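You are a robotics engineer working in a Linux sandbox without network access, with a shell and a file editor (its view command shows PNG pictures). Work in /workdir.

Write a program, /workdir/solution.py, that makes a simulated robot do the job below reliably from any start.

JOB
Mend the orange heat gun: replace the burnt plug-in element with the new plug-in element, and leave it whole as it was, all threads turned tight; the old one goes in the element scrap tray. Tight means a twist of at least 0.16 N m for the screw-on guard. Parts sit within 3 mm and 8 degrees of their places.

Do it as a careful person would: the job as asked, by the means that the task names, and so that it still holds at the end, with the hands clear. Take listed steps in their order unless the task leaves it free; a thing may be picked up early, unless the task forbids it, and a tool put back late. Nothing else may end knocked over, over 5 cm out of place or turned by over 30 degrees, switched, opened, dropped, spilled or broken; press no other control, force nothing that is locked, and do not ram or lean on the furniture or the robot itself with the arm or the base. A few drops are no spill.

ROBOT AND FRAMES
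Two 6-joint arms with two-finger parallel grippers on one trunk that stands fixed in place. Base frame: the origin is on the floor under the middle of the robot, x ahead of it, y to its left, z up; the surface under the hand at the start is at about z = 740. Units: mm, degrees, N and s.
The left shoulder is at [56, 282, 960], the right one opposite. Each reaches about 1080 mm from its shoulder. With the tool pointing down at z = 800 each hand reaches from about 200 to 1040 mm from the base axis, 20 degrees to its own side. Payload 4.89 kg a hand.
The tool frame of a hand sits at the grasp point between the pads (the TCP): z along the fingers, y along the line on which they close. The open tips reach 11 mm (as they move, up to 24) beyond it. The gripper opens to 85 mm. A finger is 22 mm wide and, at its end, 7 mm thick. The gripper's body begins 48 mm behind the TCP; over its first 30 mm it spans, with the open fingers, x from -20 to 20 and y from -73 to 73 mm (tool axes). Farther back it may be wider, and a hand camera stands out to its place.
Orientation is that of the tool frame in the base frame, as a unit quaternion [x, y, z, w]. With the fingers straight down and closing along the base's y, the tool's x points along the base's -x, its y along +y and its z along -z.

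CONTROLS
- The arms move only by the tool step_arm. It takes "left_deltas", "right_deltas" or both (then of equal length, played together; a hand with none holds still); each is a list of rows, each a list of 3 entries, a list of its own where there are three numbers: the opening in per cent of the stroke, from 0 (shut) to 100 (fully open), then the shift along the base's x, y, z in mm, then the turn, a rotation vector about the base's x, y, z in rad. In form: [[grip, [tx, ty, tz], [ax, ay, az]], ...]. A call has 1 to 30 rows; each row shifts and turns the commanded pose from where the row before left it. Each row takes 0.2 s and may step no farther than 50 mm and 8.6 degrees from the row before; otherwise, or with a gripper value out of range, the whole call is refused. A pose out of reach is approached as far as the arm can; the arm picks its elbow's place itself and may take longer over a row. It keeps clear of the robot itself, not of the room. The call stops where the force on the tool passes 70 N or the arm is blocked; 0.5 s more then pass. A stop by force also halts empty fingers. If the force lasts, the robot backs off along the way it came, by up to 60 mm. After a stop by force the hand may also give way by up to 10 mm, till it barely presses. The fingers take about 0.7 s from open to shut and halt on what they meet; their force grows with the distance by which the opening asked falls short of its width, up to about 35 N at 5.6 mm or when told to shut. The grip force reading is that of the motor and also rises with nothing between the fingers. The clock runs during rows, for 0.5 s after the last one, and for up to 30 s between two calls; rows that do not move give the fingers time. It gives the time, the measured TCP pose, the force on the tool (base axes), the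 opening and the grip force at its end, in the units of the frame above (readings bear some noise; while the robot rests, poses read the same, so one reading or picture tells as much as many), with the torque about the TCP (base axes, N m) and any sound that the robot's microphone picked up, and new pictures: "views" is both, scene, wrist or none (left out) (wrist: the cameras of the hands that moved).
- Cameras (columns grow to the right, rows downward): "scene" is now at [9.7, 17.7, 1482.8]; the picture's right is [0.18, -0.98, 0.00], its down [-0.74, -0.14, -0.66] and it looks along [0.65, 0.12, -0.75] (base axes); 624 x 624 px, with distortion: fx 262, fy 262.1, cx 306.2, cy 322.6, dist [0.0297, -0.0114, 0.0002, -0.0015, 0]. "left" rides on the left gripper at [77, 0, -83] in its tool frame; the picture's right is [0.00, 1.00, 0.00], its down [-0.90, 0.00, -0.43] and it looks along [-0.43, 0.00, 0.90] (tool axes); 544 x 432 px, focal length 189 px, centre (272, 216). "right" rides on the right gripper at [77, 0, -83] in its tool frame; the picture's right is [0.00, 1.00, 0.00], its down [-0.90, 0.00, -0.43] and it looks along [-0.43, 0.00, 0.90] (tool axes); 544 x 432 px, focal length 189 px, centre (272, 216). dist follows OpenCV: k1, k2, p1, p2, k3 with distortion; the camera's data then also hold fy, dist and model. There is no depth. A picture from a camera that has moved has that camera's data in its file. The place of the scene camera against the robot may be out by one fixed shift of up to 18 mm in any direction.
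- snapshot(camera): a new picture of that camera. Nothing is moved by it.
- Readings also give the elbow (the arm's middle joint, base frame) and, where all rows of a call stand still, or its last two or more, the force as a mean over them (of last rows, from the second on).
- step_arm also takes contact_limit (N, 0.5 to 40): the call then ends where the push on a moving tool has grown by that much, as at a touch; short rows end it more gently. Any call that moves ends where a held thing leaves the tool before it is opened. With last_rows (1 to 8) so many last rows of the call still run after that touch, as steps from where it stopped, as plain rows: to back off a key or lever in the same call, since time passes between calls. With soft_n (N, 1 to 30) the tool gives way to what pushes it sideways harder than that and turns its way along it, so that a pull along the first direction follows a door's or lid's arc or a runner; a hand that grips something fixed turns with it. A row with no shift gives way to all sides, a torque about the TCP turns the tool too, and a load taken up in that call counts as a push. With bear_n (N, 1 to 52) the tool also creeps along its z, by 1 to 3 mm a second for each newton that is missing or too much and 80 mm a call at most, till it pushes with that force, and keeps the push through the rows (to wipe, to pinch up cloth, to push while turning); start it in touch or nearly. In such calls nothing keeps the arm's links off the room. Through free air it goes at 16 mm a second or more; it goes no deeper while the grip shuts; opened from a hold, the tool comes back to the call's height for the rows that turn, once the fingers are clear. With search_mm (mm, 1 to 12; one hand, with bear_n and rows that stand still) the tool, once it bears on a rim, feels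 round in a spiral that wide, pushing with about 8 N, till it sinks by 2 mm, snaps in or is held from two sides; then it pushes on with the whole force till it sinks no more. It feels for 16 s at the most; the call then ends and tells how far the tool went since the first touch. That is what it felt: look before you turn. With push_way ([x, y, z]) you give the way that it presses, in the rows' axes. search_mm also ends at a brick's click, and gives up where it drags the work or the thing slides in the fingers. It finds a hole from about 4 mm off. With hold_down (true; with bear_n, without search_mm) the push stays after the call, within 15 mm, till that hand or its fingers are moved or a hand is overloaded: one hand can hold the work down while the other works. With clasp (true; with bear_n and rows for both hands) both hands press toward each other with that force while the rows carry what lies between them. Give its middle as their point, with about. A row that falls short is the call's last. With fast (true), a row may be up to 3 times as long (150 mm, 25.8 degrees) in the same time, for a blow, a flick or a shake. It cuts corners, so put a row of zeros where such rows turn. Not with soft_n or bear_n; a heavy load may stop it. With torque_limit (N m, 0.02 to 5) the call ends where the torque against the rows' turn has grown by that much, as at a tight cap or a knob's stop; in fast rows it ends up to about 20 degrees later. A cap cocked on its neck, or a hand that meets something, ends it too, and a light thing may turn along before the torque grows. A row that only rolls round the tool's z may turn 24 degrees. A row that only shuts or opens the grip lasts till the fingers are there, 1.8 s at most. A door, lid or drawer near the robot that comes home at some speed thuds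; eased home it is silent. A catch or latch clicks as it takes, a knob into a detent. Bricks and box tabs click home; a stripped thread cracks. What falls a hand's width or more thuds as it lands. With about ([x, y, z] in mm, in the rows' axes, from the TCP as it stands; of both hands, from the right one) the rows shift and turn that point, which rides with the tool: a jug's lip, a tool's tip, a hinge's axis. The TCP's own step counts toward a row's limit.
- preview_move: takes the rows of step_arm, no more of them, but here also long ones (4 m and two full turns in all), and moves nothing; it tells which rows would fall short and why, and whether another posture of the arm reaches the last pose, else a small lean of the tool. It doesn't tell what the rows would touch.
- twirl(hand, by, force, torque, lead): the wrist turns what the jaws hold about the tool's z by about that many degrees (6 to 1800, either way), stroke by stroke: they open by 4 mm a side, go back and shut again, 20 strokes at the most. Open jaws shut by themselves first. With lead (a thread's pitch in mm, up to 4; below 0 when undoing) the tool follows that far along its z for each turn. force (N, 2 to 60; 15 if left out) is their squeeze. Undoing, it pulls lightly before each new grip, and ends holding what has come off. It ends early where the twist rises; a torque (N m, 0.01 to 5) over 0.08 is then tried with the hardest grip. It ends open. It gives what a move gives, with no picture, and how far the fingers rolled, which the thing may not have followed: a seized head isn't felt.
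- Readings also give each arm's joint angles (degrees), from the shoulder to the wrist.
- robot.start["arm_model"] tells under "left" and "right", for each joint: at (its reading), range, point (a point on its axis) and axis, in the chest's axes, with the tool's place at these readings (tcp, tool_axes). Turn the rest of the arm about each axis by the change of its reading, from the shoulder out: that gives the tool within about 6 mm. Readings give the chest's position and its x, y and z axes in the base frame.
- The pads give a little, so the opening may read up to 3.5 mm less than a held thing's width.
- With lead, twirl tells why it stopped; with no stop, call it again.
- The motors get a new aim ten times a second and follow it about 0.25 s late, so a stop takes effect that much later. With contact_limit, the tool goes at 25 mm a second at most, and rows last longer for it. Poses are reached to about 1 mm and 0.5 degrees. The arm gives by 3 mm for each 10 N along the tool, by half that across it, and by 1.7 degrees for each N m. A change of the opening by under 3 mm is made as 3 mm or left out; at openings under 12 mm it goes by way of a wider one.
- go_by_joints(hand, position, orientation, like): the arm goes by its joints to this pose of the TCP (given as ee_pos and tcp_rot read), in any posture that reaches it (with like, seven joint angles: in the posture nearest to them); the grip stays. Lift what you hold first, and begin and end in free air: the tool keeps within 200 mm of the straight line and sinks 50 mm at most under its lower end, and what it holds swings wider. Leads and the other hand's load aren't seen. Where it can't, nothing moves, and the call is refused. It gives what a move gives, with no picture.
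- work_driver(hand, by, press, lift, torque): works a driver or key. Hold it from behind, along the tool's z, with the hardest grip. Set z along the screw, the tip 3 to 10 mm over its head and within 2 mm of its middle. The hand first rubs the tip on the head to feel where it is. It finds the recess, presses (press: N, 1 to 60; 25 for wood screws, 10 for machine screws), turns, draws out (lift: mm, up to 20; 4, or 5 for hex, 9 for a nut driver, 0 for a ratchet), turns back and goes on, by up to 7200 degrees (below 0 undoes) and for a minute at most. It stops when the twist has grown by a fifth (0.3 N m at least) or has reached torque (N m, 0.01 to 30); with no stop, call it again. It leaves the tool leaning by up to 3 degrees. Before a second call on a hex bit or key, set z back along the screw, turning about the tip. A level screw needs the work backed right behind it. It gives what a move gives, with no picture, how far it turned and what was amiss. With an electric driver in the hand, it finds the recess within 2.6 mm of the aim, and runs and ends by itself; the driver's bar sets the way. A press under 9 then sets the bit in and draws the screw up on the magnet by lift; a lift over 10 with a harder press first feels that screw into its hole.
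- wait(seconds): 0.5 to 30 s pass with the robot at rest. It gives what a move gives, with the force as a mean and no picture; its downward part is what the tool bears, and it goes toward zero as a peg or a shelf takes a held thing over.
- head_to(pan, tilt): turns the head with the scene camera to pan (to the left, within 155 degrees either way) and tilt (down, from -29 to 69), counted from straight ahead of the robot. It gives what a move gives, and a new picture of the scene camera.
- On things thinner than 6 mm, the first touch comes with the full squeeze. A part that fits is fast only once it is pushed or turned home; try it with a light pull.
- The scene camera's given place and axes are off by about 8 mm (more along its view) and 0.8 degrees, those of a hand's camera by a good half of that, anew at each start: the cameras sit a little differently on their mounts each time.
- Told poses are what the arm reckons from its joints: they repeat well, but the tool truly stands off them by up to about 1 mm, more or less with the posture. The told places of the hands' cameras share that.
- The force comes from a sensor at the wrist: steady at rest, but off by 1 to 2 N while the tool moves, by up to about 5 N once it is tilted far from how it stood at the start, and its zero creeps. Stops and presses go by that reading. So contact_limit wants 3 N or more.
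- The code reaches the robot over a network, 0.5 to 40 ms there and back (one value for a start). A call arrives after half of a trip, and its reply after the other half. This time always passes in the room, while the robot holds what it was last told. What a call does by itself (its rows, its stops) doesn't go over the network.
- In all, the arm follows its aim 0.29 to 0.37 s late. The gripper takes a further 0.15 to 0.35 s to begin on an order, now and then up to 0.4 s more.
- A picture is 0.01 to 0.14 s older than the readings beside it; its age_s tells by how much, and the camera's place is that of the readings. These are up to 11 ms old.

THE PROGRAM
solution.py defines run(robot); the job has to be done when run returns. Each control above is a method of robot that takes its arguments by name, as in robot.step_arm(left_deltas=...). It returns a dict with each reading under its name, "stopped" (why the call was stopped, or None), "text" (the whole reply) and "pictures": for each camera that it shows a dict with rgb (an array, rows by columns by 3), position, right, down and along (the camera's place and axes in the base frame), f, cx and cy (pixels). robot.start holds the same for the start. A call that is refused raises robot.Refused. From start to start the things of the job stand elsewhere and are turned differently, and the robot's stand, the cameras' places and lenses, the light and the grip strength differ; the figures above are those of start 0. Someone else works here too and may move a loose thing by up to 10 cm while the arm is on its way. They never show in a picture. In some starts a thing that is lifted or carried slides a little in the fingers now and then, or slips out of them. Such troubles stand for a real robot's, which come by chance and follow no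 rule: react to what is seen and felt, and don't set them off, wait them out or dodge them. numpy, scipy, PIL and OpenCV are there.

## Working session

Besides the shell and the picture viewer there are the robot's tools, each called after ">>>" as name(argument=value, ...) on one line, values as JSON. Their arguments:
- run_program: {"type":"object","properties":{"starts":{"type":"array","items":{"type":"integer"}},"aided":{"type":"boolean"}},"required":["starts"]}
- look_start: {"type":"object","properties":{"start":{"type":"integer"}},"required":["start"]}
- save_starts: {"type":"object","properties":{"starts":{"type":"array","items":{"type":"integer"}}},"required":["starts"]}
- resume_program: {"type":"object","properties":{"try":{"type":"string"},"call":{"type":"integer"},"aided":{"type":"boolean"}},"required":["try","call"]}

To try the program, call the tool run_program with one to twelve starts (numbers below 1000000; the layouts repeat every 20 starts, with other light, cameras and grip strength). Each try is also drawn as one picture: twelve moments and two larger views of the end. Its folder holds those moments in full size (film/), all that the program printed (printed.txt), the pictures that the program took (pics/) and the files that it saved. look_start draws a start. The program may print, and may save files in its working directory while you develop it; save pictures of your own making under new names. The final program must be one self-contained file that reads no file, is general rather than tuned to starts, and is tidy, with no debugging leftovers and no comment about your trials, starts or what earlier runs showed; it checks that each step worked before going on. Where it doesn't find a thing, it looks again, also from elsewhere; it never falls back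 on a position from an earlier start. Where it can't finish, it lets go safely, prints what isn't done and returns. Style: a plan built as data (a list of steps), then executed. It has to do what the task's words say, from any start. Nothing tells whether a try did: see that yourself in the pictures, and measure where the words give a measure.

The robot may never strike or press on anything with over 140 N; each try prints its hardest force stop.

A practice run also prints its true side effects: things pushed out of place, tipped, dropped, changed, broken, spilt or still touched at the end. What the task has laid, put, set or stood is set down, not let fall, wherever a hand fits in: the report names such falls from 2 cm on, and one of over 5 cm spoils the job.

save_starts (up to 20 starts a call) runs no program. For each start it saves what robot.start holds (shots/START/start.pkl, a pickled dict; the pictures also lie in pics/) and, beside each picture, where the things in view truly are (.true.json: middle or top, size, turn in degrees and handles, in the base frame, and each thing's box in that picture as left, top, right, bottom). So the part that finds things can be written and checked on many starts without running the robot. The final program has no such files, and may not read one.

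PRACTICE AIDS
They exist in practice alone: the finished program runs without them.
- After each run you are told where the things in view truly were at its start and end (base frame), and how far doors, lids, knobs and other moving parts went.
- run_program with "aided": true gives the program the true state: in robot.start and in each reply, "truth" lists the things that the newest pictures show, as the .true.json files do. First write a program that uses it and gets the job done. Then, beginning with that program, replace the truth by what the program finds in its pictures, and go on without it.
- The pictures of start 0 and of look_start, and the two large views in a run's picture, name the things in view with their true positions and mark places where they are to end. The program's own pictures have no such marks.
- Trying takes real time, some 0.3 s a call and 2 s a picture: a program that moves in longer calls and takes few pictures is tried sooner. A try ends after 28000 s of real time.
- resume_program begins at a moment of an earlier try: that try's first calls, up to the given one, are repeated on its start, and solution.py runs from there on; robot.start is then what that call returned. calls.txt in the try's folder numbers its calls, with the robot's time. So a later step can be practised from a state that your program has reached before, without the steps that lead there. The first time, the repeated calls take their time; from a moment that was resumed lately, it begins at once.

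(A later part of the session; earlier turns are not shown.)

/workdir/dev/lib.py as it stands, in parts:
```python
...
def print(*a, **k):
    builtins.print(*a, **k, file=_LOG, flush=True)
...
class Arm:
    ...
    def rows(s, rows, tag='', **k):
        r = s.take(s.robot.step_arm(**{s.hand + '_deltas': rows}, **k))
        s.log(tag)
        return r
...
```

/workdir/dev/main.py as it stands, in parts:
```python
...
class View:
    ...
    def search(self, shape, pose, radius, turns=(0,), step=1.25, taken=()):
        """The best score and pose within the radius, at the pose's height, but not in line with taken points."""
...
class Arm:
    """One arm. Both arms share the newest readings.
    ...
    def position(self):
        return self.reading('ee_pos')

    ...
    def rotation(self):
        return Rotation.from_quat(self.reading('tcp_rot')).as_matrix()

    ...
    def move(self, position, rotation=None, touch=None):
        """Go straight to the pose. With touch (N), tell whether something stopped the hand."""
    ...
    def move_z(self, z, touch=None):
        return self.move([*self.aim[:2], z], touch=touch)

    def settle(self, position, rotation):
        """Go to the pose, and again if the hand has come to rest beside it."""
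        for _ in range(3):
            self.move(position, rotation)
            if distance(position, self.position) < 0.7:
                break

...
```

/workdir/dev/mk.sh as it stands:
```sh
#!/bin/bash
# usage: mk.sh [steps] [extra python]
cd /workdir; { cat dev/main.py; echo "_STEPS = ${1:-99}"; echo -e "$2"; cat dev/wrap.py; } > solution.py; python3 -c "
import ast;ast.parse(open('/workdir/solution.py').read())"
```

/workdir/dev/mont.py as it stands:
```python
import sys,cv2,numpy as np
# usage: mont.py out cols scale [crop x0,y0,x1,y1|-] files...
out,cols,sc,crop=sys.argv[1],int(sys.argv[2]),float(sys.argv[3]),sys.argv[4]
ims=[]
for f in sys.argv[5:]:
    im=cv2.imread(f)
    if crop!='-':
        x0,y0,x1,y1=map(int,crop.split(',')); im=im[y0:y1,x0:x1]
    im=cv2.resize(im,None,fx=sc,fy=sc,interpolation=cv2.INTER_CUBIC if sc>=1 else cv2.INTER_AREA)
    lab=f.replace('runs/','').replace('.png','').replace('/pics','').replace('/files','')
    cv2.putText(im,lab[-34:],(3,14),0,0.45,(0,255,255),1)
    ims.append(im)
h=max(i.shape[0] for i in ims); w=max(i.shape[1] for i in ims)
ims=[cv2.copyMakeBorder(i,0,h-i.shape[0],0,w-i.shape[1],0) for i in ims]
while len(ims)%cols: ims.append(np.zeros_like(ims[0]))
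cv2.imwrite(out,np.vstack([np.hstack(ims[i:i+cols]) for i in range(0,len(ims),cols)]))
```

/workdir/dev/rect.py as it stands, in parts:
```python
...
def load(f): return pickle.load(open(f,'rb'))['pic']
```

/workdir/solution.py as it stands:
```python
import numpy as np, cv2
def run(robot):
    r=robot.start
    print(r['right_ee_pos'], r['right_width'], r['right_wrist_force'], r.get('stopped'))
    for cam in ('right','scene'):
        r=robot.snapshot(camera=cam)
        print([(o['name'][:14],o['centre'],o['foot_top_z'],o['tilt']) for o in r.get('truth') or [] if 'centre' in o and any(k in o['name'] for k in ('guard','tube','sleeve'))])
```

>>> resume_program(try="047_start90", call=106, aided=true)

```text
start 90: the program ran to its end; ended at 250 s after 2 calls; force stops 0; side effects: rg body is still touched; rg guard is still touched; picture: runs/053_start90/film.png
truly, at the start (base frame, mm): flanged outlet tube middle [650.0, 70.0, 931.0], turned -90.0 degrees; new plug-in element middle [730.0, -100.0, 788.0], turned -90.0 degrees; screw-on guard middle [650.0, 70.0, 899.0], turned -90.0 degrees; wide nozzle middle [650.0, 70.0, 991.0], turned -90.0 degrees; element scrap tray top [634.0, -241.0, 744.0], turned -117.0 degrees; stripped gun body middle [650.0, 135.0, 815.0], turned -90.0 degrees
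truly, at the end (base frame, mm): flanged outlet tube middle [650.0, 70.0, 931.0], turned -90.0 degrees; mica sleeve middle [650.0, 70.0, 903.0], turned -90.0 degrees; new plug-in element middle [730.0, -100.0, 788.0], turned -90.0 degrees; screw-on guard middle [491.0, -120.0, 768.0], turned -92.0 degrees; wide nozzle middle [425.0, 0.0, 769.0], turned -94.0 degrees; element scrap tray top [634.0, -241.0, 744.0], turned -117.0 degrees; stripped gun body middle [650.0, 135.0, 815.0], turned -90.0 degrees; element scrap tray middle [634.0, -241.0, 757.0], turned -117.0 degrees; hot end leaflet middle [845.0, 410.0, 873.0], turned -80.0 degrees
[490.5, -119.5, 804.8] 51.1 [0.2, -0.4, 0.0] stopped in row 3 (right hand): the force on the tool changed by as much as was asked; the commanded pose now lies on the row's line, as far along as the tool got
[('flanged outlet', [650.0, 70.0, 931.0], [882.0, 980.0], 0), ('mica sleeve', [650.0, 70.0, 903.0], [885.0, 920.0], 0), ('screw-on guard', [491.0, -120.0, 768.0], [740.0, 795.0], 0)]
[('flanged outlet', [650.0, 70.0, 931.0], [882.0, 980.0], 0), ('mica sleeve', [650.0, 70.0, 903.0], [885.0, 920.0], 0), ('screw-on guard', [491.0, -120.0, 768.0], [740.0, 795.0], 0)]
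```

```bash
cd /workdir; s=83; cat runs/047_start$s/printed.txt | cut -c1-200; python3 - <<'E'
import json,glob
L=[l.split() for l in open('runs/047_start83/calls.txt')]
print(len(L))
p=0
out=[]
for n,t,_,c in L:
    out.append(f"{n}:{c[:4]}{float(t)-p:.1f}" + (f"[{t}]" if c=='snapshot' else '')); p=float(t)
print(' '.join(o for o in out[170:330] if 'prev' not in o))
for f in sorted(glob.glob('runs/047_start83/pics/*_right.json'))[30:62]:
    d=json.load(open(f)); print(f[-14:], d.get('position'))
E
ls runs/047_start83/film
```

```text
Putting the guard down to grip it afresh.
Looking for the guard on the bench.
Looking for the guard on the bench.
Looking for the guard on the bench.
Looking for the guard on the bench.
Looking for the guard on the bench.
Looking for the guard on the bench.
Looking for the guard on the bench.
Could not screw the guard on tight: the views of the guard do not agree.
Not done: screw the guard on tight; push the nozzle on; let go of the gun; check the gun; take the hands away.
485
175:step2.4 177:step1.5 178:snap0.0[338.6] 180:step1.9 181:step2.0 182:snap0.0[342.6] 183:step2.5 184:snap0.1[345.2] 185:step2.5 187:step1.9 189:step2.1 190:step2.4 191:snap0.0[354.2] 192:step1.2 193:snap0.0[355.4] 194:step2.1 195:step1.1 196:step1.7 197:snap0.0[360.3] 198:step1.4 200:step2.3 202:step2.1 203:step1.3 204:snap0.0[367.5] 205:step2.9 206:step1.1 207:step1.7 208:step1.1 209:step1.1 210:step1.1 211:step1.2 212:step1.1 213:step1.1 214:step1.1 215:step1.1 216:step1.2 217:step1.7 218:step1.3 220:step1.2 221:snap0.0[387.5] 222:step2.5 223:snap0.1[390.1] 224:step2.5 226:step1.1 227:snap0.0[393.8] 228:step2.6 229:snap0.0[396.4] 230:step2.6 232:step1.6 234:step3.3 235:step2.1 236:snap0.0[406.0] 237:step1.2 238:step1.1 239:snap0.1[408.4] 240:step2.7 241:step1.2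 242:step2.4 243:snap0.0[414.7] 244:step1.4 246:step2.3 248:step3.4 249:snap0.0[421.8] 250:step2.4 251:step1.2 252:step1.1 253:step4.5 254:step2.0 255:step1.3 257:step1.8 258:snap0.0[436.1] 259:step2.6 260:snap0.0[438.7] 261:step2.6 263:step1.1 264:snap0.1[442.5] 265:step2.5 266:snap0.0[445.0] 267:step2.6 269:step1.4 271:step2.9 272:step2.5 273:snap0.1[454.5] 274:step1.1 275:step1.2 276:step1.1 277:snap0.0[457.9] 278:step1.5 279:step1.1 280:step2.4 281:snap0.0[462.9] 282:step1.4 284:step2.3 286:step2.9 287:snap0.0[469.6] 288:step2.1 289:step1.2 290:step3.3 291:step1.2 292:step1.2 293:step1.1 294:step2.3 295:step1.3 296:step1.1 297:step1.1 298:step1.1 299:step1.2 300:step1.1 301:step1.2 302:step1.0 303:step1.2 304:step1.1 305:step1.2 306:step1.1 307:step1.1 308:step1.3 309:step1.1 310:step1.2 312:step1.7 314:step2.8 315:step2.3 316:step2.5 317:snap0.1[509.8] 318:step1.5 319:step1.2 320:snap0.0[512.5] 322:step1.2 323:snap0.0[513.7] 328:step1.6 330:step1.1
198_right.json [524.8, -94.7, 957.4]
206_right.json [513.8, -25.4, 1168.7]
210_right.json [610.1, 90.8, 1005.1]
212_right.json [590.1, 244.2, 1005.1]
220_right.json [689.8, -78.6, 956.4]
222_right.json [690.9, -78.6, 944.7]
226_right.json [690.7, -78.3, 911.5]
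233_right.json [609.9, 90.9, 1110.6]
251_right.json [609.6, 91.5, 1085.2]
253_right.json [589.8, 243.3, 1084.9]
258_right.json [609.6, 91.1, 1084.7]
260_right.json [590.7, 243.7, 1084.8]
267_right.json [433.6, -252.5, 961.1]
270_right.json [434.2, -253.0, 948.9]
275_right.json [434.8, -252.7, 898.2]
281_right.json [611.7, 90.7, 1169.7]
290_right.json [610.5, 91.0, 1102.9]
293_right.json [591.0, 243.9, 1102.6]
297_right.json [609.7, 89.9, 1102.6]
299_right.json [590.9, 242.9, 1103.2]
306_right.json [375.0, -119.9, 917.8]
310_right.json [375.3, -119.7, 906.3]
315_right.json [375.5, -118.8, 887.7]
321_right.json [612.1, 90.3, 1169.4]
352_right.json [375.2, -117.8, 909.7]
355_right.json [375.1, -118.6, 939.9]
359_right.json [374.4, -119.0, 918.4]
367_right.json [374.4, -118.9, 1009.8]
376_right.json [314.3, -168.5, 1010.2]
382_right.json [383.2, -87.9, 918.0]
390_right.json [383.1, -87.8, 1010.3]
399_right.json [323.7, -137.8, 1010.3]
00_0s.png
01_22s.png
02_40s.png
03_66s.png
04_88s.png
05_106s.png
06_243s.png
07_284s.png
08_354s.png
09_439s.png
10_514s.png
11_623s.png
```

View /workdir/runs/047_start83/film.png

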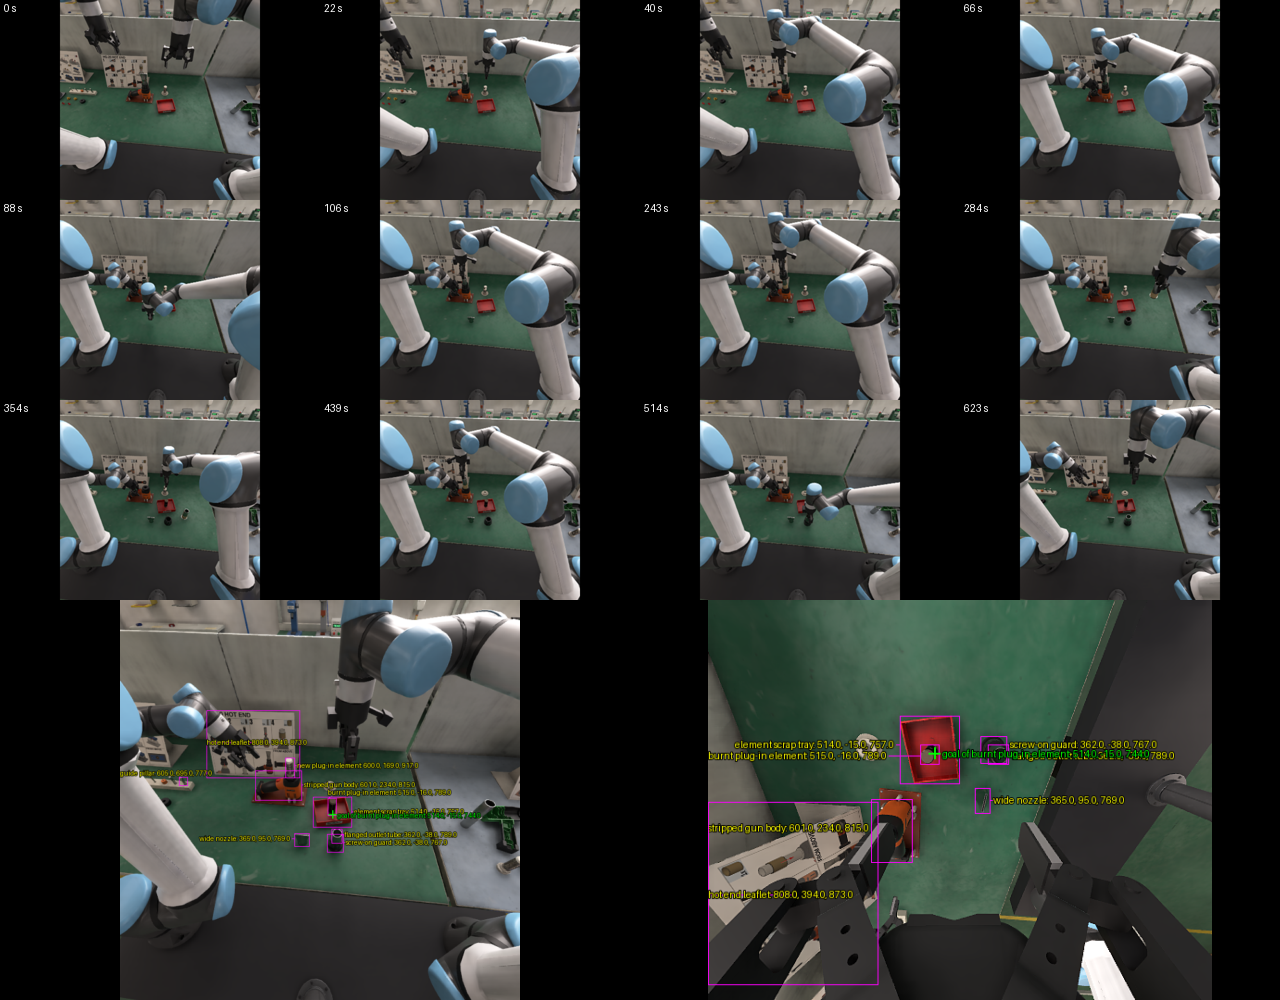

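```bash
cd /workdir; cat > dev/x_jam.py <<'E'
def T(robot, tag, r):
    s=robot.snapshot(camera='right')
    t=[(o['name'][:7],o['centre'],o['foot_top_z'][0],o['tilt']) for o in s.get('truth') or [] if 'centre' in o and any(k in o['name'] for k in ('guard','tube','sleeve'))]
    print(tag, r['right_ee_pos'], r['right_width'], r['right_wrist_force'], r['right_torque'], (r.get('stopped') or '')[:16], str(t).replace('.0',''))
def run(robot):
    rd=dict(robot.start); rd.update(robot.wait(seconds=0.5)); hand=Arm(robot,'right',rd); hand.opening=0
    T(robot,'start',rd); print(np.degrees(hand.rotation[:2,2]), rd['right_tcp_rot'])
    base=hand.aim.copy()
    hand.move_z(740+240+63+7, touch=4); T(robot,'near',rd)
    for aside in ((0, 0), (0, 1.3), (0, -1.3), (1.3, 0), (-1.3, 0)):
        hand.settle([*(base[:2]+aside), hand.aim[Z]], hand.attitude)
        for push in (4,10):
            hand.move(np.array([*(base[:2]+aside), 740+132+63-4]), touch=push); T(robot,f'push{push}',rd)
        if hand.position[Z]<740+132+63+12: return
        hand.move_z(hand.position[Z]+5); T(robot,'up',rd)
E
{ cat dev/main.py dev/x_jam.py; } > solution.py
```

```text
(no output)
```

>>> resume_program(try="047_start83", call=286, aided=true)

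```text
start 83: the program ran to its end; ended at 501 s after 41 calls; force stops 0; side effects: rg body is still touched; rg guard is still touched; picture: runs/054_start83/film.png
truly, at the start (base frame, mm): flanged outlet tube middle [600.0, 170.0, 931.0], turned -90.0 degrees; new plug-in element middle [680.0, 0.0, 788.0], turned -90.0 degrees; screw-on guard middle [600.0, 170.0, 899.0], turned -90.0 degrees; wide nozzle middle [600.0, 170.0, 991.0], turned -90.0 degrees; element scrap tray top [514.0, -15.0, 744.0], turned -77.0 degrees; stripped gun body middle [600.0, 235.0, 815.0], turned -90.0 degrees; element scrap tray middle [514.0, -15.0, 757.0], turned -77.0 degrees
truly, at the end (base frame, mm): flanged outlet tube middle [600.0, 169.0, 936.0], turned -91.0 degrees; mica sleeve middle [600.0, 169.0, 907.0], turned -90.0 degrees; new plug-in element middle [601.0, 169.0, 917.0], turned -90.0 degrees; screw-on guard middle [599.0, 170.0, 952.0], turned -92.0 degrees; wide nozzle middle [365.0, 95.0, 769.0], turned -91.0 degrees; burnt plug-in element middle [515.0, -16.0, 789.0], turned -90.0 degrees; element scrap tray top [514.0, -15.0, 744.0], turned -77.0 degrees; stripped gun body middle [601.0, 234.0, 815.0], turned -90.0 degrees; hot end leaflet middle [808.0, 394.0, 873.0], turned -87.0 degrees; element scrap tray middle [514.0, -15.0, 757.0], turned -77.0 degrees
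 [('flanged', [601, 169, 932], 882, 1), ('screw-o', [601, 169, 952], 922, 3)]
up [602.1, 167.8, 994.7] 51.5 [0.6, -0.1, -1.5] [-0.01, 0.06, 0.01]  [('flanged', [601, 169, 938], 888, 1), ('screw-o', [601, 169, 958], 929, 3)]
push4 [602.0, 169.2, 987.5] 51.5 [-0.2, 0.0, 1.1] [-0.01, 0.02, 0.02] stopped in row 1 [('flanged', [601, 170, 931], 882, 0), ('mica sl', [602, 170, 903], 885, 0), ('screw-o', [601, 170, 951], 921, 3)]
push10 [601.6, 169.3, 986.9] 51.5 [0.3, -0.2, 0.5] [-0.06, 0.07, 0.02] stopped in row 1 [('flanged', [601, 170, 931], 882, 0), ('mica sl', [601, 170, 903], 885, 0), ('screw-o', [600, 171, 951], 920, 5)]
up [601.8, 169.2, 991.7] 51.5 [0.7, -0.3, -1.5] [-0.04, 0.09, 0.02]  [('flanged', [601, 170, 936], 886, 0), ('mica sl', [601, 170, 907], 889, 0), ('screw-o', [600, 171, 956], 925, 5)]
push4 [602.2, 167.4, 987.5] 51.5 [0.2, 0.3, 0.6] [0.02, 0.08, 0.01] stopped in row 1 [('flanged', [601, 168, 931], 882, 1), ('mica sl', [602, 169, 903], 885, 1), ('screw-o', [601, 169, 951], 920, 5)]
push10 [601.9, 166.7, 986.6] 51.5 [-0.1, -0.2, -0.8] [0.02, -0.03, 0.02] stopped in row 1 [('flanged', [601, 168, 938], 888, 2), ('screw-o', [601, 169, 951], 919, 6)]
up [602.7, 166.8, 991.5] 51.5 [0.6, -0.7, -1.1] [0.07, 0.05, 0.02]  [('flanged', [601, 169, 943], 893, 3), ('screw-o', [601, 169, 956], 924, 6)]
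push4 [603.2, 168.4, 979.1] 51.5 [-0.4, -0.4, -0.3] [-0.01, 0.06, 0.03] stopped in row 1 [('flanged', [602, 169, 932], 882, 1), ('mica sl', [601, 169, 903], 885, 1), ('screw-o', [602, 171, 943], 911, 6)]
push10 [603.5, 168.3, 978.7] 51.5 [-0.6, -0.1, 1.1] [0.05, 0.05, 0.02] stopped in row 1 [('flanged', [603, 169, 931], 882, 1), ('mica sl', [602, 169, 903], 885, 1), ('screw-o', [602, 171, 943], 911, 7)]
up [603.5, 167.9, 983.4] 51.5 [0.9, 0.0, -1.6] [-0.07, 0.15, 0.02]  [('flanged', [602, 169, 933], 883, 1), ('mica sl', [602, 169, 905], 887, 1), ('screw-o', [602, 170, 948], 916, 6)]
push4 [600.5, 168.3, 983.6] 51.1 [0.5, -0.1, 0.6] [0.02, 0.05, 0.01] stopped in row 1 [('flanged', [600, 169, 931], 882, 1), ('mica sl', [600, 169, 903], 885, 1), ('screw-o', [599, 170, 948], 916, 6)]
push10 [600.4, 168.3, 983.3] 51.1 [0.4, 0.3, 0.5] [0.01, 0.02, 0.03] stopped in row 1 [('flanged', [600, 169, 931], 882, 0), ('mica sl', [600, 169, 903], 885, 0), ('screw-o', [599, 171, 948], 916, 7)]
up [600.6, 166.9, 987.9] 51.1 [1.0, -0.4, -1.3] [0.03, 0.07, 0.01]  [('flanged', [600, 169, 936], 886, 1), ('mica sl', [600, 169, 907], 889, 1), ('screw-o', [599, 170, 952], 920, 7)]
```

```bash
cd /workdir; head -8 runs/054_start83/printed.txt | cut -c1-260; ls runs/054_start83/pics | head -20; python3 - <<'E'
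import glob,re
# how the guard's first descent went in earlier logged runs
for f in sorted(glob.glob('runs/04[0-6]_*/log.txt')+glob.glob('runs/03[5-9]_*/log.txt')):
    L=open(f).read().split('\n'); on=False; rows=[]
    for l in L:
        if l.startswith('> lower_onto guard'): on=True; rows.append('|'); continue
        if on and l.startswith('< lower_onto'): on=False
        if on and 'step_*' in l:
            z=re.search(r'p=\[(\S+) (\S+) (\S+)\]',l); rows.append(z[3]+('T' if 'TOUCH' in l else ''))
    if rows: print(f[5:16],' '.join(rows))
E
```

```text
start [602.1, 168.0, 1086.3] 51.5 [0.3, -0.4, -0.1] [0.05, 0.02, 0.01]  [('flanged', [601, 169, 931], 882, 0), ('mica sl', [601, 169, 902], 885, 0), ('screw-o', [602, 168, 1049], 1021, 0)]
[-0.16169273 -0.01088647] [0.753, -0.658, -0.001, 0.001]
near [601.8, 167.9, 1049.9] 51.5 [0.3, 0.1, 0.0] [-0.03, 0.04, 0.02]  [('flanged', [601, 169, 931], 882, 0), ('mica sl', [601, 169, 903], 885, 0), ('screw-o', [602, 168, 1012], 985, 0)]
push4 [601.9, 168.5, 989.8] 51.5 [0.4, 0.2, 1.9] [0.0, 0.06, 0.02] stopped in row 3 [('flanged', [601, 169, 931], 882, 0), ('screw-o', [602, 169, 952], 925, 0)]
push10 [602.0, 168.2, 988.1] 51.5 [0.7, 0.2, -0.6] [-0.03, 0.07, 0.02] stopped in row 1 [('flanged', [601, 169, 932], 882, 1), ('screw-o', [601, 169, 952], 922, 3)]
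up [602.1, 167.8, 994.7] 51.5 [0.6, -0.1, -1.5] [-0.01, 0.06, 0.01]  [('flanged', [601, 169, 938], 888, 1), ('screw-o', [601, 169, 958], 929, 3)]
push4 [602.0, 169.2, 987.5] 51.5 [-0.2, 0.0, 1.1] [-0.01, 0.02, 0.02] stopped in row 1 [('flanged', [601, 170, 931], 882, 0), ('mica sl', [602, 170, 903], 885, 0), ('screw-o', [601, 170, 951], 921, 3)]
push10 [601.6, 169.3, 986.9] 51.5 [0.3, -0.2, 0.5] [-0.06, 0.07, 0.02] stopped in row 1 [('flanged', [601, 170, 931], 882, 0), ('mica sl', [601, 170, 903], 885, 0), ('screw-o', [600, 171, 951], 920, 5)]
323_right.json
323_right.png
325_right.json
325_right.png
328_right.json
328_right.png
330_right.json
330_right.png
332_right.json
332_right.png
335_right.json
335_right.png
337_right.json
337_right.png
339_right.json
339_right.png
342_right.json
342_right.png
345_right.json
345_right.png
035_start15 | 944.7T
035_start16 | 943.3T
035_start18 | 941.3T
035_start2/ | 942.7T
035_start26 | 937.9T
035_start7/ | 942.1T
036_start40 | 942.9T
036_start41 | 942.2T
036_start42 | | 940.9T
036_start43 | 942.2T
036_start44 | 941.2T
036_start45 | 941.7T
037_start46 | 942.7T
037_start47 | 944.0T
037_start48 | 943.4T
037_start49 | 938.8T
037_start51 | 941.9T
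037_start52 | 943.5T
037_start53 | 943.3T
037_start54 | 941.9T
037_start55 | 942.1T
037_start57 | 941.5T
040_start3/ | 937.9 1049.3 803.2T 804.8 | 1051.9 942.9T
041_start16 | 1051.0 942.8T
041_start2/ | 1051.6 942.4T
042_start16 | 1051.2 942.1T
042_start56 | 1053.6 944.5T
043_start58 | 1049.3 941.1T
043_start59 | 1051.3 942.3T
043_start60 | 1050.8 941.3T
043_start61 | 1050.0 940.5T
043_start62 | 1051.8 942.9T
043_start63 | 1050.7 941.2T
043_start64 | 1049.7 940.7T
043_start65 | 1051.2 964.1T 963.2T 962.8T 962.2T 962.4T 960.8T 965.5T 965.1T 969.6T 968.7T | 1051.3 942.2T
043_start66 | 1050.4 942.1T
043_start68 | 1050.5 942.1T
043_start69 | 1051.5 943.0T
044_start58 | 1050.8 942.4T
044_start62 | 1052.2 942.7T
044_start67 | 1050.6 941.8T
045_start0/ | 1050.2 945.5T
045_start16 | 1052.1 947.3T
045_start2/ | 1052.4 947.6T
046_start70 | 1050.7 941.8T
046_start71 | 1051.2 945.2T
046_start72 | 1051.0 942.4T
046_start73 | 1050.6 941.9T
046_start74 | 1051.3 942.5T
046_start75 | 1051.7 944.5T
046_start76 | 1049.5 941.2T
046_start77 | 1051.2 942.4T
046_start78 | 1052.4 945.9T
046_start79 | 1051.8 943.0T
046_start80 | 1052.2 943.3T
046_start81 | 1051.8 945.6T
```

```bash
cd /workdir; cat > dev/x_jam.py <<'E'
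def T(robot, tag, r):
    s=robot.snapshot(camera='right')
    t=[(o['name'][:4],o['centre'][:2],o['foot_top_z'][0],o['tilt']) for o in s.get('truth') or [] if 'centre' in o and any(k in o['name'] for k in ('guard','tube'))]
    print(tag, r['right_ee_pos'], r['right_wrist_force'], 'T' if r.get('stopped') else '-', str(t).replace('.0','').replace(', ',' '))
def run(robot):
    rd=dict(robot.start); rd.update(robot.wait(seconds=0.5)); hand=Arm(robot,'right',rd); hand.opening=0
    base=hand.aim.copy()
    hand.move_z(740+240+63+7, touch=4)
    for aside in [(0,0)]+[(r*np.cos(a),r*np.sin(a)) for r in (1.3,2.6) for a in np.radians(np.arange(0,360,60))]:
        aside=np.round(aside,1)
        hand.settle([*(base[:2]+aside), 997], hand.attitude)
        hand.move(np.array([*(base[:2]+aside), 740+132+63+20]), touch=4); T(robot,f'{aside}',rd)
        hand.move_z(997)
    T(robot,'end',rd)
E
{ cat dev/main.py dev/x_jam.py; } > solution.py; python3 - <<'E'
import glob,re,collections
C=collections.Counter()
for f in sorted(glob.glob('runs/04[1-6]_*/log.txt')+glob.glob('runs/03[5-9]_*/log.txt')):
    L=open(f).read().split('\n'); on=None
    for l in L:
        if l.startswith('> lower_onto'): on=l.split()[2]; rows=[]; continue
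        if on and l.startswith('< lower_onto'):
            rows=[r for r in rows if r.endswith('T')]
            C[on,len(rows)]+=1
            if len(rows)>1: print(f[5:16],on,' '.join(rows),l[l.index('->'):][:9])
            on=None
        if on and 'step_*' in l:
            z=re.search(r'p=\[(\S+) (\S+) (\S+)\]',l); rows.append(z[3]+('T' if 'TOUCH' in l else ''))
print(sorted(C.items()))
E
```

```text
035_start2/ outlet 963.1T 963.0T 962.6T 962.5T 962.5T 962.5T 962.7T 962.6T 962.3T 962.3T -> False 
042_start56 new 965.6T 959.4T -> True T
043_start59 new 961.0T 961.0T 961.1T 961.1T 961.0T 961.0T 960.8T 960.8T 961.0T 961.0T -> False 
043_start65 guard 964.1T 963.2T 962.8T 962.2T 962.4T 960.8T 965.5T 965.1T 969.6T 968.7T -> False 
046_start72 new 961.0T 961.0T 961.0T 961.1T 960.9T 960.9T 960.9T 960.9T 960.7T 960.7T -> False 
046_start77 new 961.2T 961.2T 961.2T 961.2T 961.3T 961.3T 961.2T 961.2T 960.9T 960.9T -> False 
[(('guard', 0), 1), (('guard', 1), 55), (('guard', 10), 1), (('new', 0), 1), (('new', 1), 56), (('new', 2), 1), (('new', 10), 3), (('nozzle', 1), 55), (('outlet', 0), 15), (('outlet', 1), 55), (('outlet', 10), 1)]
```

>>> resume_program(try="047_start83", call=286, aided=true)

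```text
start 83: the program ran to its end; ended at 528 s after 61 calls; force stops 0; side effects: rg body is still touched; rg guard is still touched; picture: runs/055_start83/film.png
truly, at the start (base frame, mm): flanged outlet tube middle [600.0, 170.0, 931.0], turned -90.0 degrees; new plug-in element middle [680.0, 0.0, 788.0], turned -90.0 degrees; screw-on guard middle [600.0, 170.0, 899.0], turned -90.0 degrees; wide nozzle middle [600.0, 170.0, 991.0], turned -90.0 degrees; element scrap tray top [514.0, -15.0, 744.0], turned -77.0 degrees; stripped gun body middle [600.0, 235.0, 815.0], turned -90.0 degrees; element scrap tray middle [514.0, -15.0, 757.0], turned -77.0 degrees
truly, at the end (base frame, mm): flanged outlet tube middle [601.0, 169.0, 931.0], turned -95.0 degrees; mica sleeve middle [600.0, 169.0, 903.0], turned -99.0 degrees; new plug-in element middle [600.0, 169.0, 917.0], turned -90.0 degrees; screw-on guard middle [602.0, 167.0, 960.0], turned -92.0 degrees; wide nozzle middle [365.0, 95.0, 769.0], turned -91.0 degrees; burnt plug-in element middle [515.0, -16.0, 789.0], turned -90.0 degrees; element scrap tray top [514.0, -15.0, 744.0], turned -77.0 degrees; stripped gun body middle [601.0, 234.0, 815.0], turned -90.0 degrees; hot end leaflet middle [808.0, 394.0, 873.0], turned -87.0 degrees; element scrap tray middle [514.0, -15.0, 757.0], turned -77.0 degrees
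[0 0] [602.0, 168.2, 991.6] [0.7, 0.0, 1.5] T [('flan' [601 169] 882 0) ('scre' [602 168] 926 0)]
[1.3 0. ] [603.2, 167.9, 991.9] [-0.1, 0.2, 0.6] T [('flan' [602 169] 882 1) ('scre' [603 168] 926 1)]
[0.7 1.1] [602.5, 169.2, 991.6] [-0.4, 0.1, 1.2] T [('flan' [601 169] 882 0) ('scre' [602 169] 926 1)]
[-0.6  1.1] [601.7, 169.1, 991.2] [0.5, -0.2, 1.1] T [('flan' [601 170] 882 0) ('scre' [601 170] 926 1)]
[-1.3  0. ] [600.7, 168.6, 991.3] [0.5, 0.2, 1.5] T [('flan' [600 169] 882 0) ('scre' [600 169] 926 1)]
[-0.7 -1.1] [601.6, 167.4, 994.6] [0.3, -0.5, -0.4] T [('flan' [601 169] 882 0) ('scre' [601 170] 926 7)]
[ 0.7 -1.1] [602.1, 167.2, 986.6] [-0.5, 1.2, -0.6] T [('flan' [601 168] 882 1) ('scre' [602 170] 918 7)]
[2.6 0. ] [605.0, 168.2, 994.7] [-1.4, -0.3, -0.2] T [('flan' [602 170] 882 2) ('scre' [605 171] 926 7)]
[1.3 2.3] [603.2, 169.9, 973.0] [0.7, 0.1, 0.2] T [('flan' [602 170] 882 1) ('scre' [603 171] 906 3)]
[-1.3  2.3] [600.8, 169.9, 971.3] [0.6, -0.3, 0.5] T [('flan' [601 169] 882 0) ('scre' [600 171] 906 2)]
[-2.6  0. ] [599.6, 168.6, 955.6] [0.7, 0.0, 0.5] - [('flan' [600 169] 882 0) ('scre' [599 169] 890 2)]
[-1.3 -2.3] [601.1, 166.3, 993.6] [0.5, -0.2, 0.1] T [('flan' [600 169] 882 0) ('scre' [600 168] 926 5)]
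[ 1.3 -2.3] [603.0, 165.6, 994.1] [0.1, -0.2, 0.7] T [('flan' [601 169] 882 0) ('scre' [602 168] 926 6)]
end [602.9, 164.7, 997.1] [0.1, 0.5, -0.2] - [('flan' [601 169] 882 0) ('scre' [602 167] 929 6)]
```

```bash
cd /workdir; F=$(ls runs/055_start83/pics/*_right.png | head -12); python3 dev/mont.py pics/jam.png 4 3 212,165,332,285 $F
```

```text
(no output)
```

View /workdir/pics/jam.png

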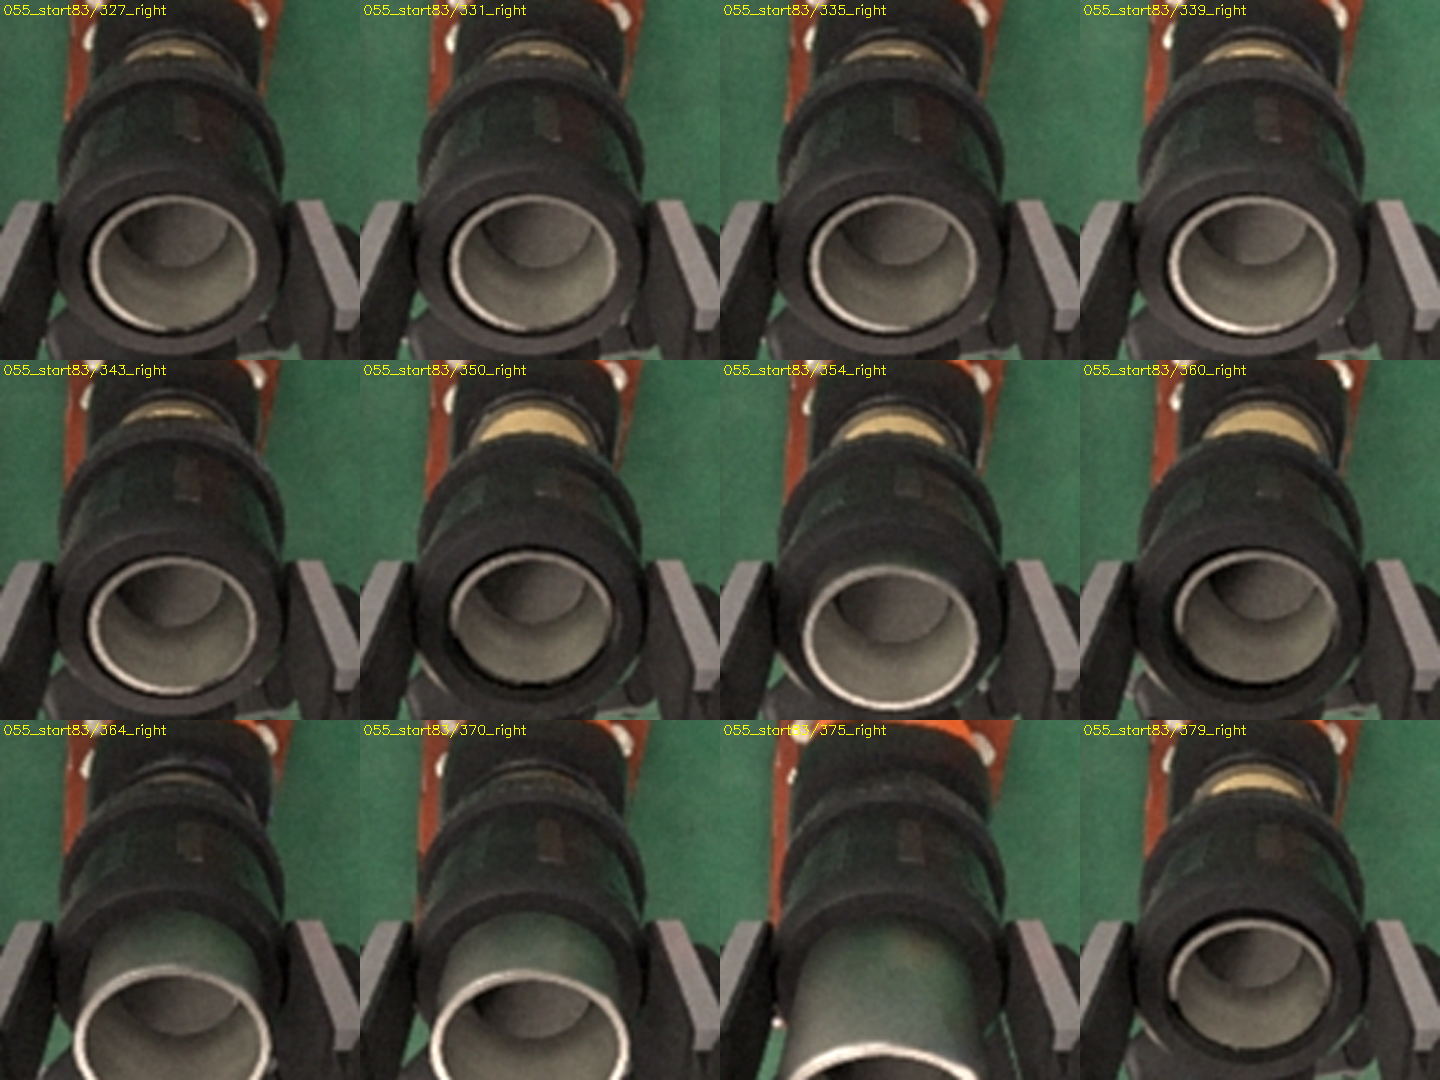

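```bash
cd /workdir; dev/mk.sh 13
```

```text
(no output)
```

>>> run_program(starts=[83], aided=true)

```text
start 83: the program ran to its end; ended at 578 s after 297 calls; force stops 0; side effects: rg body is still touched; picture: runs/056_start83/film.png
truly, at the start (base frame, mm): flanged outlet tube middle [600.0, 170.0, 931.0], turned -90.0 degrees; new plug-in element middle [680.0, 0.0, 788.0], turned -90.0 degrees; screw-on guard middle [600.0, 170.0, 899.0], turned -90.0 degrees; wide nozzle middle [600.0, 170.0, 991.0], turned -90.0 degrees; element scrap tray top [514.0, -15.0, 744.0], turned -77.0 degrees; stripped gun body middle [600.0, 235.0, 815.0], turned -90.0 degrees; element scrap tray middle [514.0, -15.0, 757.0], turned -77.0 degrees
truly, at the end (base frame, mm): flanged outlet tube middle [601.0, 169.0, 931.0], turned -90.0 degrees; new plug-in element middle [601.0, 169.0, 917.0], turned -91.0 degrees; screw-on guard middle [601.0, 169.0, 900.0], turned -89.0 degrees; wide nozzle middle [366.0, 95.0, 769.0], turned -91.0 degrees; burnt plug-in element middle [513.0, -15.0, 789.0], turned -91.0 degrees; element scrap tray top [514.0, -15.0, 744.0], turned -77.0 degrees; stripped gun body middle [601.0, 234.0, 815.0], turned -90.0 degrees; hot end leaflet middle [808.0, 394.0, 873.0], turned -87.0 degrees; element scrap tray middle [514.0, -15.0, 757.0], turned -77.0 degrees
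The heat gun is mended.
```

```bash
cd /workdir; sed -n '/===== put the tube/,$p' runs/056_start83/log.txt | grep -v "snapshot" | cut -c1-220 | grep -E "^<|^>|====|step_\*|FINAL"; grep "< mount" runs/056_start83/log.txt | tail -1
```

```text
===== put the tube and its sleeve back
< sight cap -> [600.36 169.01 963.6 -82.69 0. ] support 1.00
< sight cap -> [600.71 168.77 963.6 -82.69 0. ] support 1.00
< measure_on_gun cap -> [600.52 168.9 963.9 -82.69 0. ] 
> pick_up outlet tube
< grip_heading outlet tube -> -82.69 T[tube [435, -179, 789] top 838 yaw -91 tilt 0]
< sight rim -> [ 434.75 -180.57 839.6 -82.69 0. ] support 1.00
< locate outlet tube -> [ 434.75 -180.57 839.6 -82.69 0. ] T[tube [435, -179, 789] top 838 yaw -91 tilt 0]
< grip_heading outlet tube -> -82.69 T[tube [435, -179, 789] top 838 yaw -91 tilt 0]
> grasp outlet tube [ 434.75 -180.57 839.6 -82.69 0. ] -82.69
< sight rim -> [ 434.94 -180.23 839.6 -82.69 0. ] support 1.00
  #238 [409] r step_* p=[435.7 -180.4 814.4] h=-82.5 z=[-0.1 0.1] j7=-82.5 f=[0.2 0.8 0.4] w=60.5 e=[-0.1 0.0 -0.2][0.1 0.1 0.2] 
< fit_in_hand view -> [ 435.38 -179.93 838.96 -82.46 0.19] T[tube [435, -179, 789] top 838 yaw -91 tilt 0] expected [ 434.75 -180.57 839.6 -82.46 0.16] support 0.95
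< grasp outlet tube -> True T[tube [435, -179, 789] top 838 yaw -91 tilt 0]
< pick_up outlet tube -> None T[tube [435, -179, 829] top 878 yaw -91 tilt 0]
< fit_in_hand view -> [ 600.65 169.68 1109.87 -82.46 0.12] T[tube [601, 170, 1060] top 1109 yaw -91 tilt 0] expected [ 600.71 168.99 1110.9 -82.46 0.09] support 0.87
< check_hold 46.00 -> True T[tube [601, 170, 1060] top 1109 yaw -91 tilt 0] expected [ 600.71 168.99 1110.9 -82.46 0.09]
> lower_onto outlet tube [600.52 168.9 981.6 -82.69 0. ]
  #248 [421] r step_* p=[601.7 169.0 1043.7] h=-82.5 z=[-0.1 0.1] j7=-59.8 f=[0.2 0.0 -0.1] w=35.5 e=[0.2 -0.0 0.1][0.1 0.1 0.2] 
  #250 [427] r step_* p=[602.0 169.0 956.7] h=-83.0 z=[-0.1 0.1] j7=-59.3 f=[0.2 0.2 0.9] w=35.5 ## stopped in row 3 (right hand): TOUCH
< lower_onto outlet tube -> True T[tube [602, 170, 931] top 980 yaw -91 tilt 0]
< sight rim -> [600.9 169.2 981.6 -82.69 0. ] support 0.98
< sight rim -> [600.66 168.56 981.6 -82.69 0. ] support 1.00
< measure_on_gun rim -> [600.78 168.87 982.07 -82.69 0. ] T[tube [601, 170, 931] top 980 yaw -91 tilt 0]
===== screw the guard on tight
< sight rim -> [600.65 169.07 981.6 -82.69 0. ] support 1.00
< sight rim -> [600.79 168.59 981.6 -82.69 0. ] support 1.00
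< measure_on_gun rim -> [600.7 168.82 982.02 -82.69 0. ] 
> pick_up guard
< grip_heading guard -> -82.69 T[guard [371, -51, 767] top 795 yaw -91 tilt 0]
< sight bore -> [371.02 -51.41 796.6 -82.69 0. ] support 1.00
< locate guard -> [371.02 -51.41 796.6 -82.69 0. ] T[guard [371, -51, 767] top 795 yaw -91 tilt 0]
< grip_heading guard -> -82.69 T[guard [371, -51, 767] top 795 yaw -91 tilt 0]
> grasp guard [371.02 -51.41 796.6 -82.69 0. ] -82.69
< sight bore -> [370.95 -51.23 796.6 -82.69 0. ] support 1.00
  #273 [453] r step_* p=[371.9 -51.2 804.9] h=-82.6 z=[-0.0 0.2] j7=-63.8 f=[0.0 -0.2 0.3] w=76.4 e=[-0.1 0.1 0.3][0.2 0.0 0.1] 
< fit_in_hand view -> [371.24 -51.22 796.34 -82.62 0.26] T[guard [371, -51, 768] top 795 yaw -91 tilt 0] expected [370.96 -51.42 796.6 -82.62 0.01] support 1.00
< grasp guard -> True T[guard [371, -51, 768] top 795 yaw -91 tilt 0]
< pick_up guard -> None T[guard [371, -51, 807] top 835 yaw -91 tilt 0]
< fit_in_hand view -> [ 600.62 169.77 1076.28 -82.62 0.38] T[guard [601, 170, 1047] top 1075 yaw -91 tilt 0] expected [ 600.81 169.11 1076.9 -82.62 0.09] support 0.75
< check_hold 12.00 -> True T[guard [601, 170, 1047] top 1075 yaw -91 tilt 0] expected [ 600.81 169.11 1076.9 -82.62 0.09]
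> lower_onto guard [600.7 168.82 928.6 -82.69 0. ]
  #283 [465] r step_* p=[601.7 169.0 1052.0] h=-82.6 z=[-0.0 0.2] j7=-59.6 f=[0.6 -0.2 0.1] w=51.5 e=[0.2 -0.1 0.4][0.1 -0.0 0.0] 
  #285 [472] r step_* p=[601.9 168.8 943.7] h=-82.6 z=[0.1 0.1] j7=-59.7 f=[-0.1 -0.5 1.7] w=51.1 ## stopped in row 4 (right hand): TOUCH
< lower_onto guard -> True T[guard [601, 169, 906] top 933 yaw -91 tilt 0]
FINAL T[nozzle [366, 95, 769] top 798 yaw -91 tilt 0] T[guard [601, 169, 900] top 927 yaw -89 tilt 0] T[tube [601, 169, 931] top 980 yaw -90 tilt 0] T[sleeve [601, 169, 903] top 920 yaw -89 tilt 0] T[new p [601, 169, 917
< mount [ 1.87  6.39 -0.39  0.15 -0.25 -0.28] [680.    -1.25 834.6    0.     0.  ] [0.95, 1.0, 0.86, 0.98, 1.0, 0.84, 0.77]
```

```bash
cd /workdir; cat > dev/x_jam.py <<'E'
def T(robot, tag, r):
    s=robot.snapshot(camera='right')
    t=[(o['name'][:4],o['centre'][:2],o['foot_top_z'][0],o['tilt']) for o in s.get('truth') or [] if 'centre' in o and any(k in o['name'] for k in ('guard','tube'))]
    print(tag, r['clock'], r['right_ee_pos'], r['right_wrist_force'], (r.get('stopped') or '-')[:150].replace("the force on the tool changed by as much as was asked; the commanded pose now lies on the row's line, as far along as the tool got",'T'), str(t).replace('.0','').replace(', ',' '))
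def run(robot):
    rd=dict(robot.start); rd.update(robot.wait(seconds=0.5)); hand=Arm(robot,'right',rd); hand.opening=0
    base=hand.aim.copy()
    hand.move_z(740+240+63+7, touch=4)
    for aside in [(0,0),(1.3,0),(0,-1.5),(0,2.5),(-3,0),(2,-2)]:
        hand.settle([*(base[:2]+aside), 1010], hand.attitude)
        hand.move(np.array([*(base[:2]+aside), 740+132+63+20]), touch=4); T(robot,f'{aside}',rd)
        if rd['stopped']:
            MODE
        hand.move_z(1010)
    T(robot,'end',rd)
E
{ cat dev/main.py; sed "s/MODE/hand.call('step_arm', right_deltas=[hand.row()]*3, bear_n=4, search_mm=4); hand.trust_readings(); T(robot,'   search',rd); print(rd['text'].split('head pan')[1][15:300])/" dev/x_jam.py; } > solution.py
```

```text
(no output)
```

>>> resume_program(try="047_start83", call=286, aided=true)

```text
start 83: the program ran to its end; ended at 540 s after 35 calls; force stops 0; side effects: rg body is still touched; rg guard is still touched; rg tube does not stay where it was left; picture: runs/057_start83/film.png
truly, at the start (base frame, mm): flanged outlet tube middle [600.0, 170.0, 931.0], turned -90.0 degrees; new plug-in element middle [680.0, 0.0, 788.0], turned -90.0 degrees; screw-on guard middle [600.0, 170.0, 899.0], turned -90.0 degrees; wide nozzle middle [600.0, 170.0, 991.0], turned -90.0 degrees; element scrap tray top [514.0, -15.0, 744.0], turned -77.0 degrees; stripped gun body middle [600.0, 235.0, 815.0], turned -90.0 degrees; element scrap tray middle [514.0, -15.0, 757.0], turned -77.0 degrees
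truly, at the end (base frame, mm): flanged outlet tube middle [601.0, 168.0, 967.0], turned -93.0 degrees; mica sleeve middle [601.0, 170.0, 938.0], turned -93.0 degrees; new plug-in element middle [601.0, 170.0, 918.0], turned -92.0 degrees; screw-on guard middle [602.0, 165.0, 972.0], turned -92.0 degrees; wide nozzle middle [365.0, 95.0, 769.0], turned -91.0 degrees; burnt plug-in element middle [515.0, -16.0, 789.0], turned -90.0 degrees; element scrap tray top [514.0, -15.0, 744.0], turned -77.0 degrees; stripped gun body middle [600.0, 234.0, 815.0], turned -90.0 degrees; hot end leaflet middle [808.0, 394.0, 873.0], turned -87.0 degrees; element scrap tray middle [514.0, -15.0, 757.0], turned -77.0 degrees
(0, 0) 475.8 [602.0, 168.6, 992.7] [0.3, 0.0, 0.3] stopped in row 1 (right hand): the force on the tool changed by as much as was asked; the commanded pose now lies on the row's line, as far along as t [('flan' [601 169] 882 0) ('scre' [602 170] 926 4)]
   search 482.9 [598.9, 168.4, 992.3] [1.6, -0.3, 0.7] stopped in row 3 (right hand): it sank and bears again, or is held from two sides; the commanded pose is now the measured one [('flan' [599 169] 882 2) ('scre' [598 170] 926 4)]
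3.0]
stopped in row 3 (right hand): it sank and bears again, or is held from two sides; the commanded pose is now the measured one
(1.3, 0) 489.2 [602.8, 168.5, 955.2] [0.0, -0.7, 0.4] - [('flan' [602 169] 882 1) ('scre' [602 169] 888 3)]
(0, -1.5) 494.4 [602.0, 166.9, 968.2] [0.2, 1.1, 0.4] stopped in row 2 (right hand): the force on the tool changed by as much as was asked; the commanded pose now lies on the row's line, as far along as t [('flan' [601 168] 882 1) ('scre' [601 167] 903 1)]
   search 510.0 [598.9, 169.6, 945.2] [0.1, -0.3, 1.0] stopped in row 3 (right hand): it sank and bears again, or is held from two sides; the commanded pose is now the measured one [('flan' [600 170] 882 0) ('scre' [600 169] 879 2)]
3.0]
stopped in row 3 (right hand): it sank and bears again, or is held from two sides; the commanded pose is now the measured one
(0, 2.5) 515.4 [601.8, 170.7, 955.4] [-0.1, -0.3, 0.3] - [('flan' [602 170] 882 0) ('scre' [603 170] 889 2)]
(-3, 0) 520.8 [599.5, 168.3, 955.3] [0.8, 0.1, 0.2] - [('flan' [600 169] 882 0) ('scre' [600 168] 889 2)]
(2, -2) 526.0 [603.4, 166.8, 996.0] [0.2, 0.8, 1.0] stopped in row 1 (right hand): the force on the tool changed by as much as was asked; the commanded pose now lies on the row's line, as far along as t [('flan' [601 168] 882 1) ('scre' [604 166] 930 1)]
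   search 538.7 [600.6, 165.5, 973.9] [-0.3, 0.4, 0.7] stopped in row 3 (right hand): it sank and bears again, or is held from two sides; the commanded pose is now the measured one [('flan' [601 167] 882 2) ('scre' [602 165] 908 2)]
3.0]
heard: pop
stopped in row 3 (right hand): it sank and bears again, or is held from two sides; the commanded pose is now the measured one
end 540.1 [600.8, 165.4, 1009.4] [0.7, -0.6, -0.9] - [('flan' [601 168] 916 5) ('scre' [602 165] 943 2)]
```

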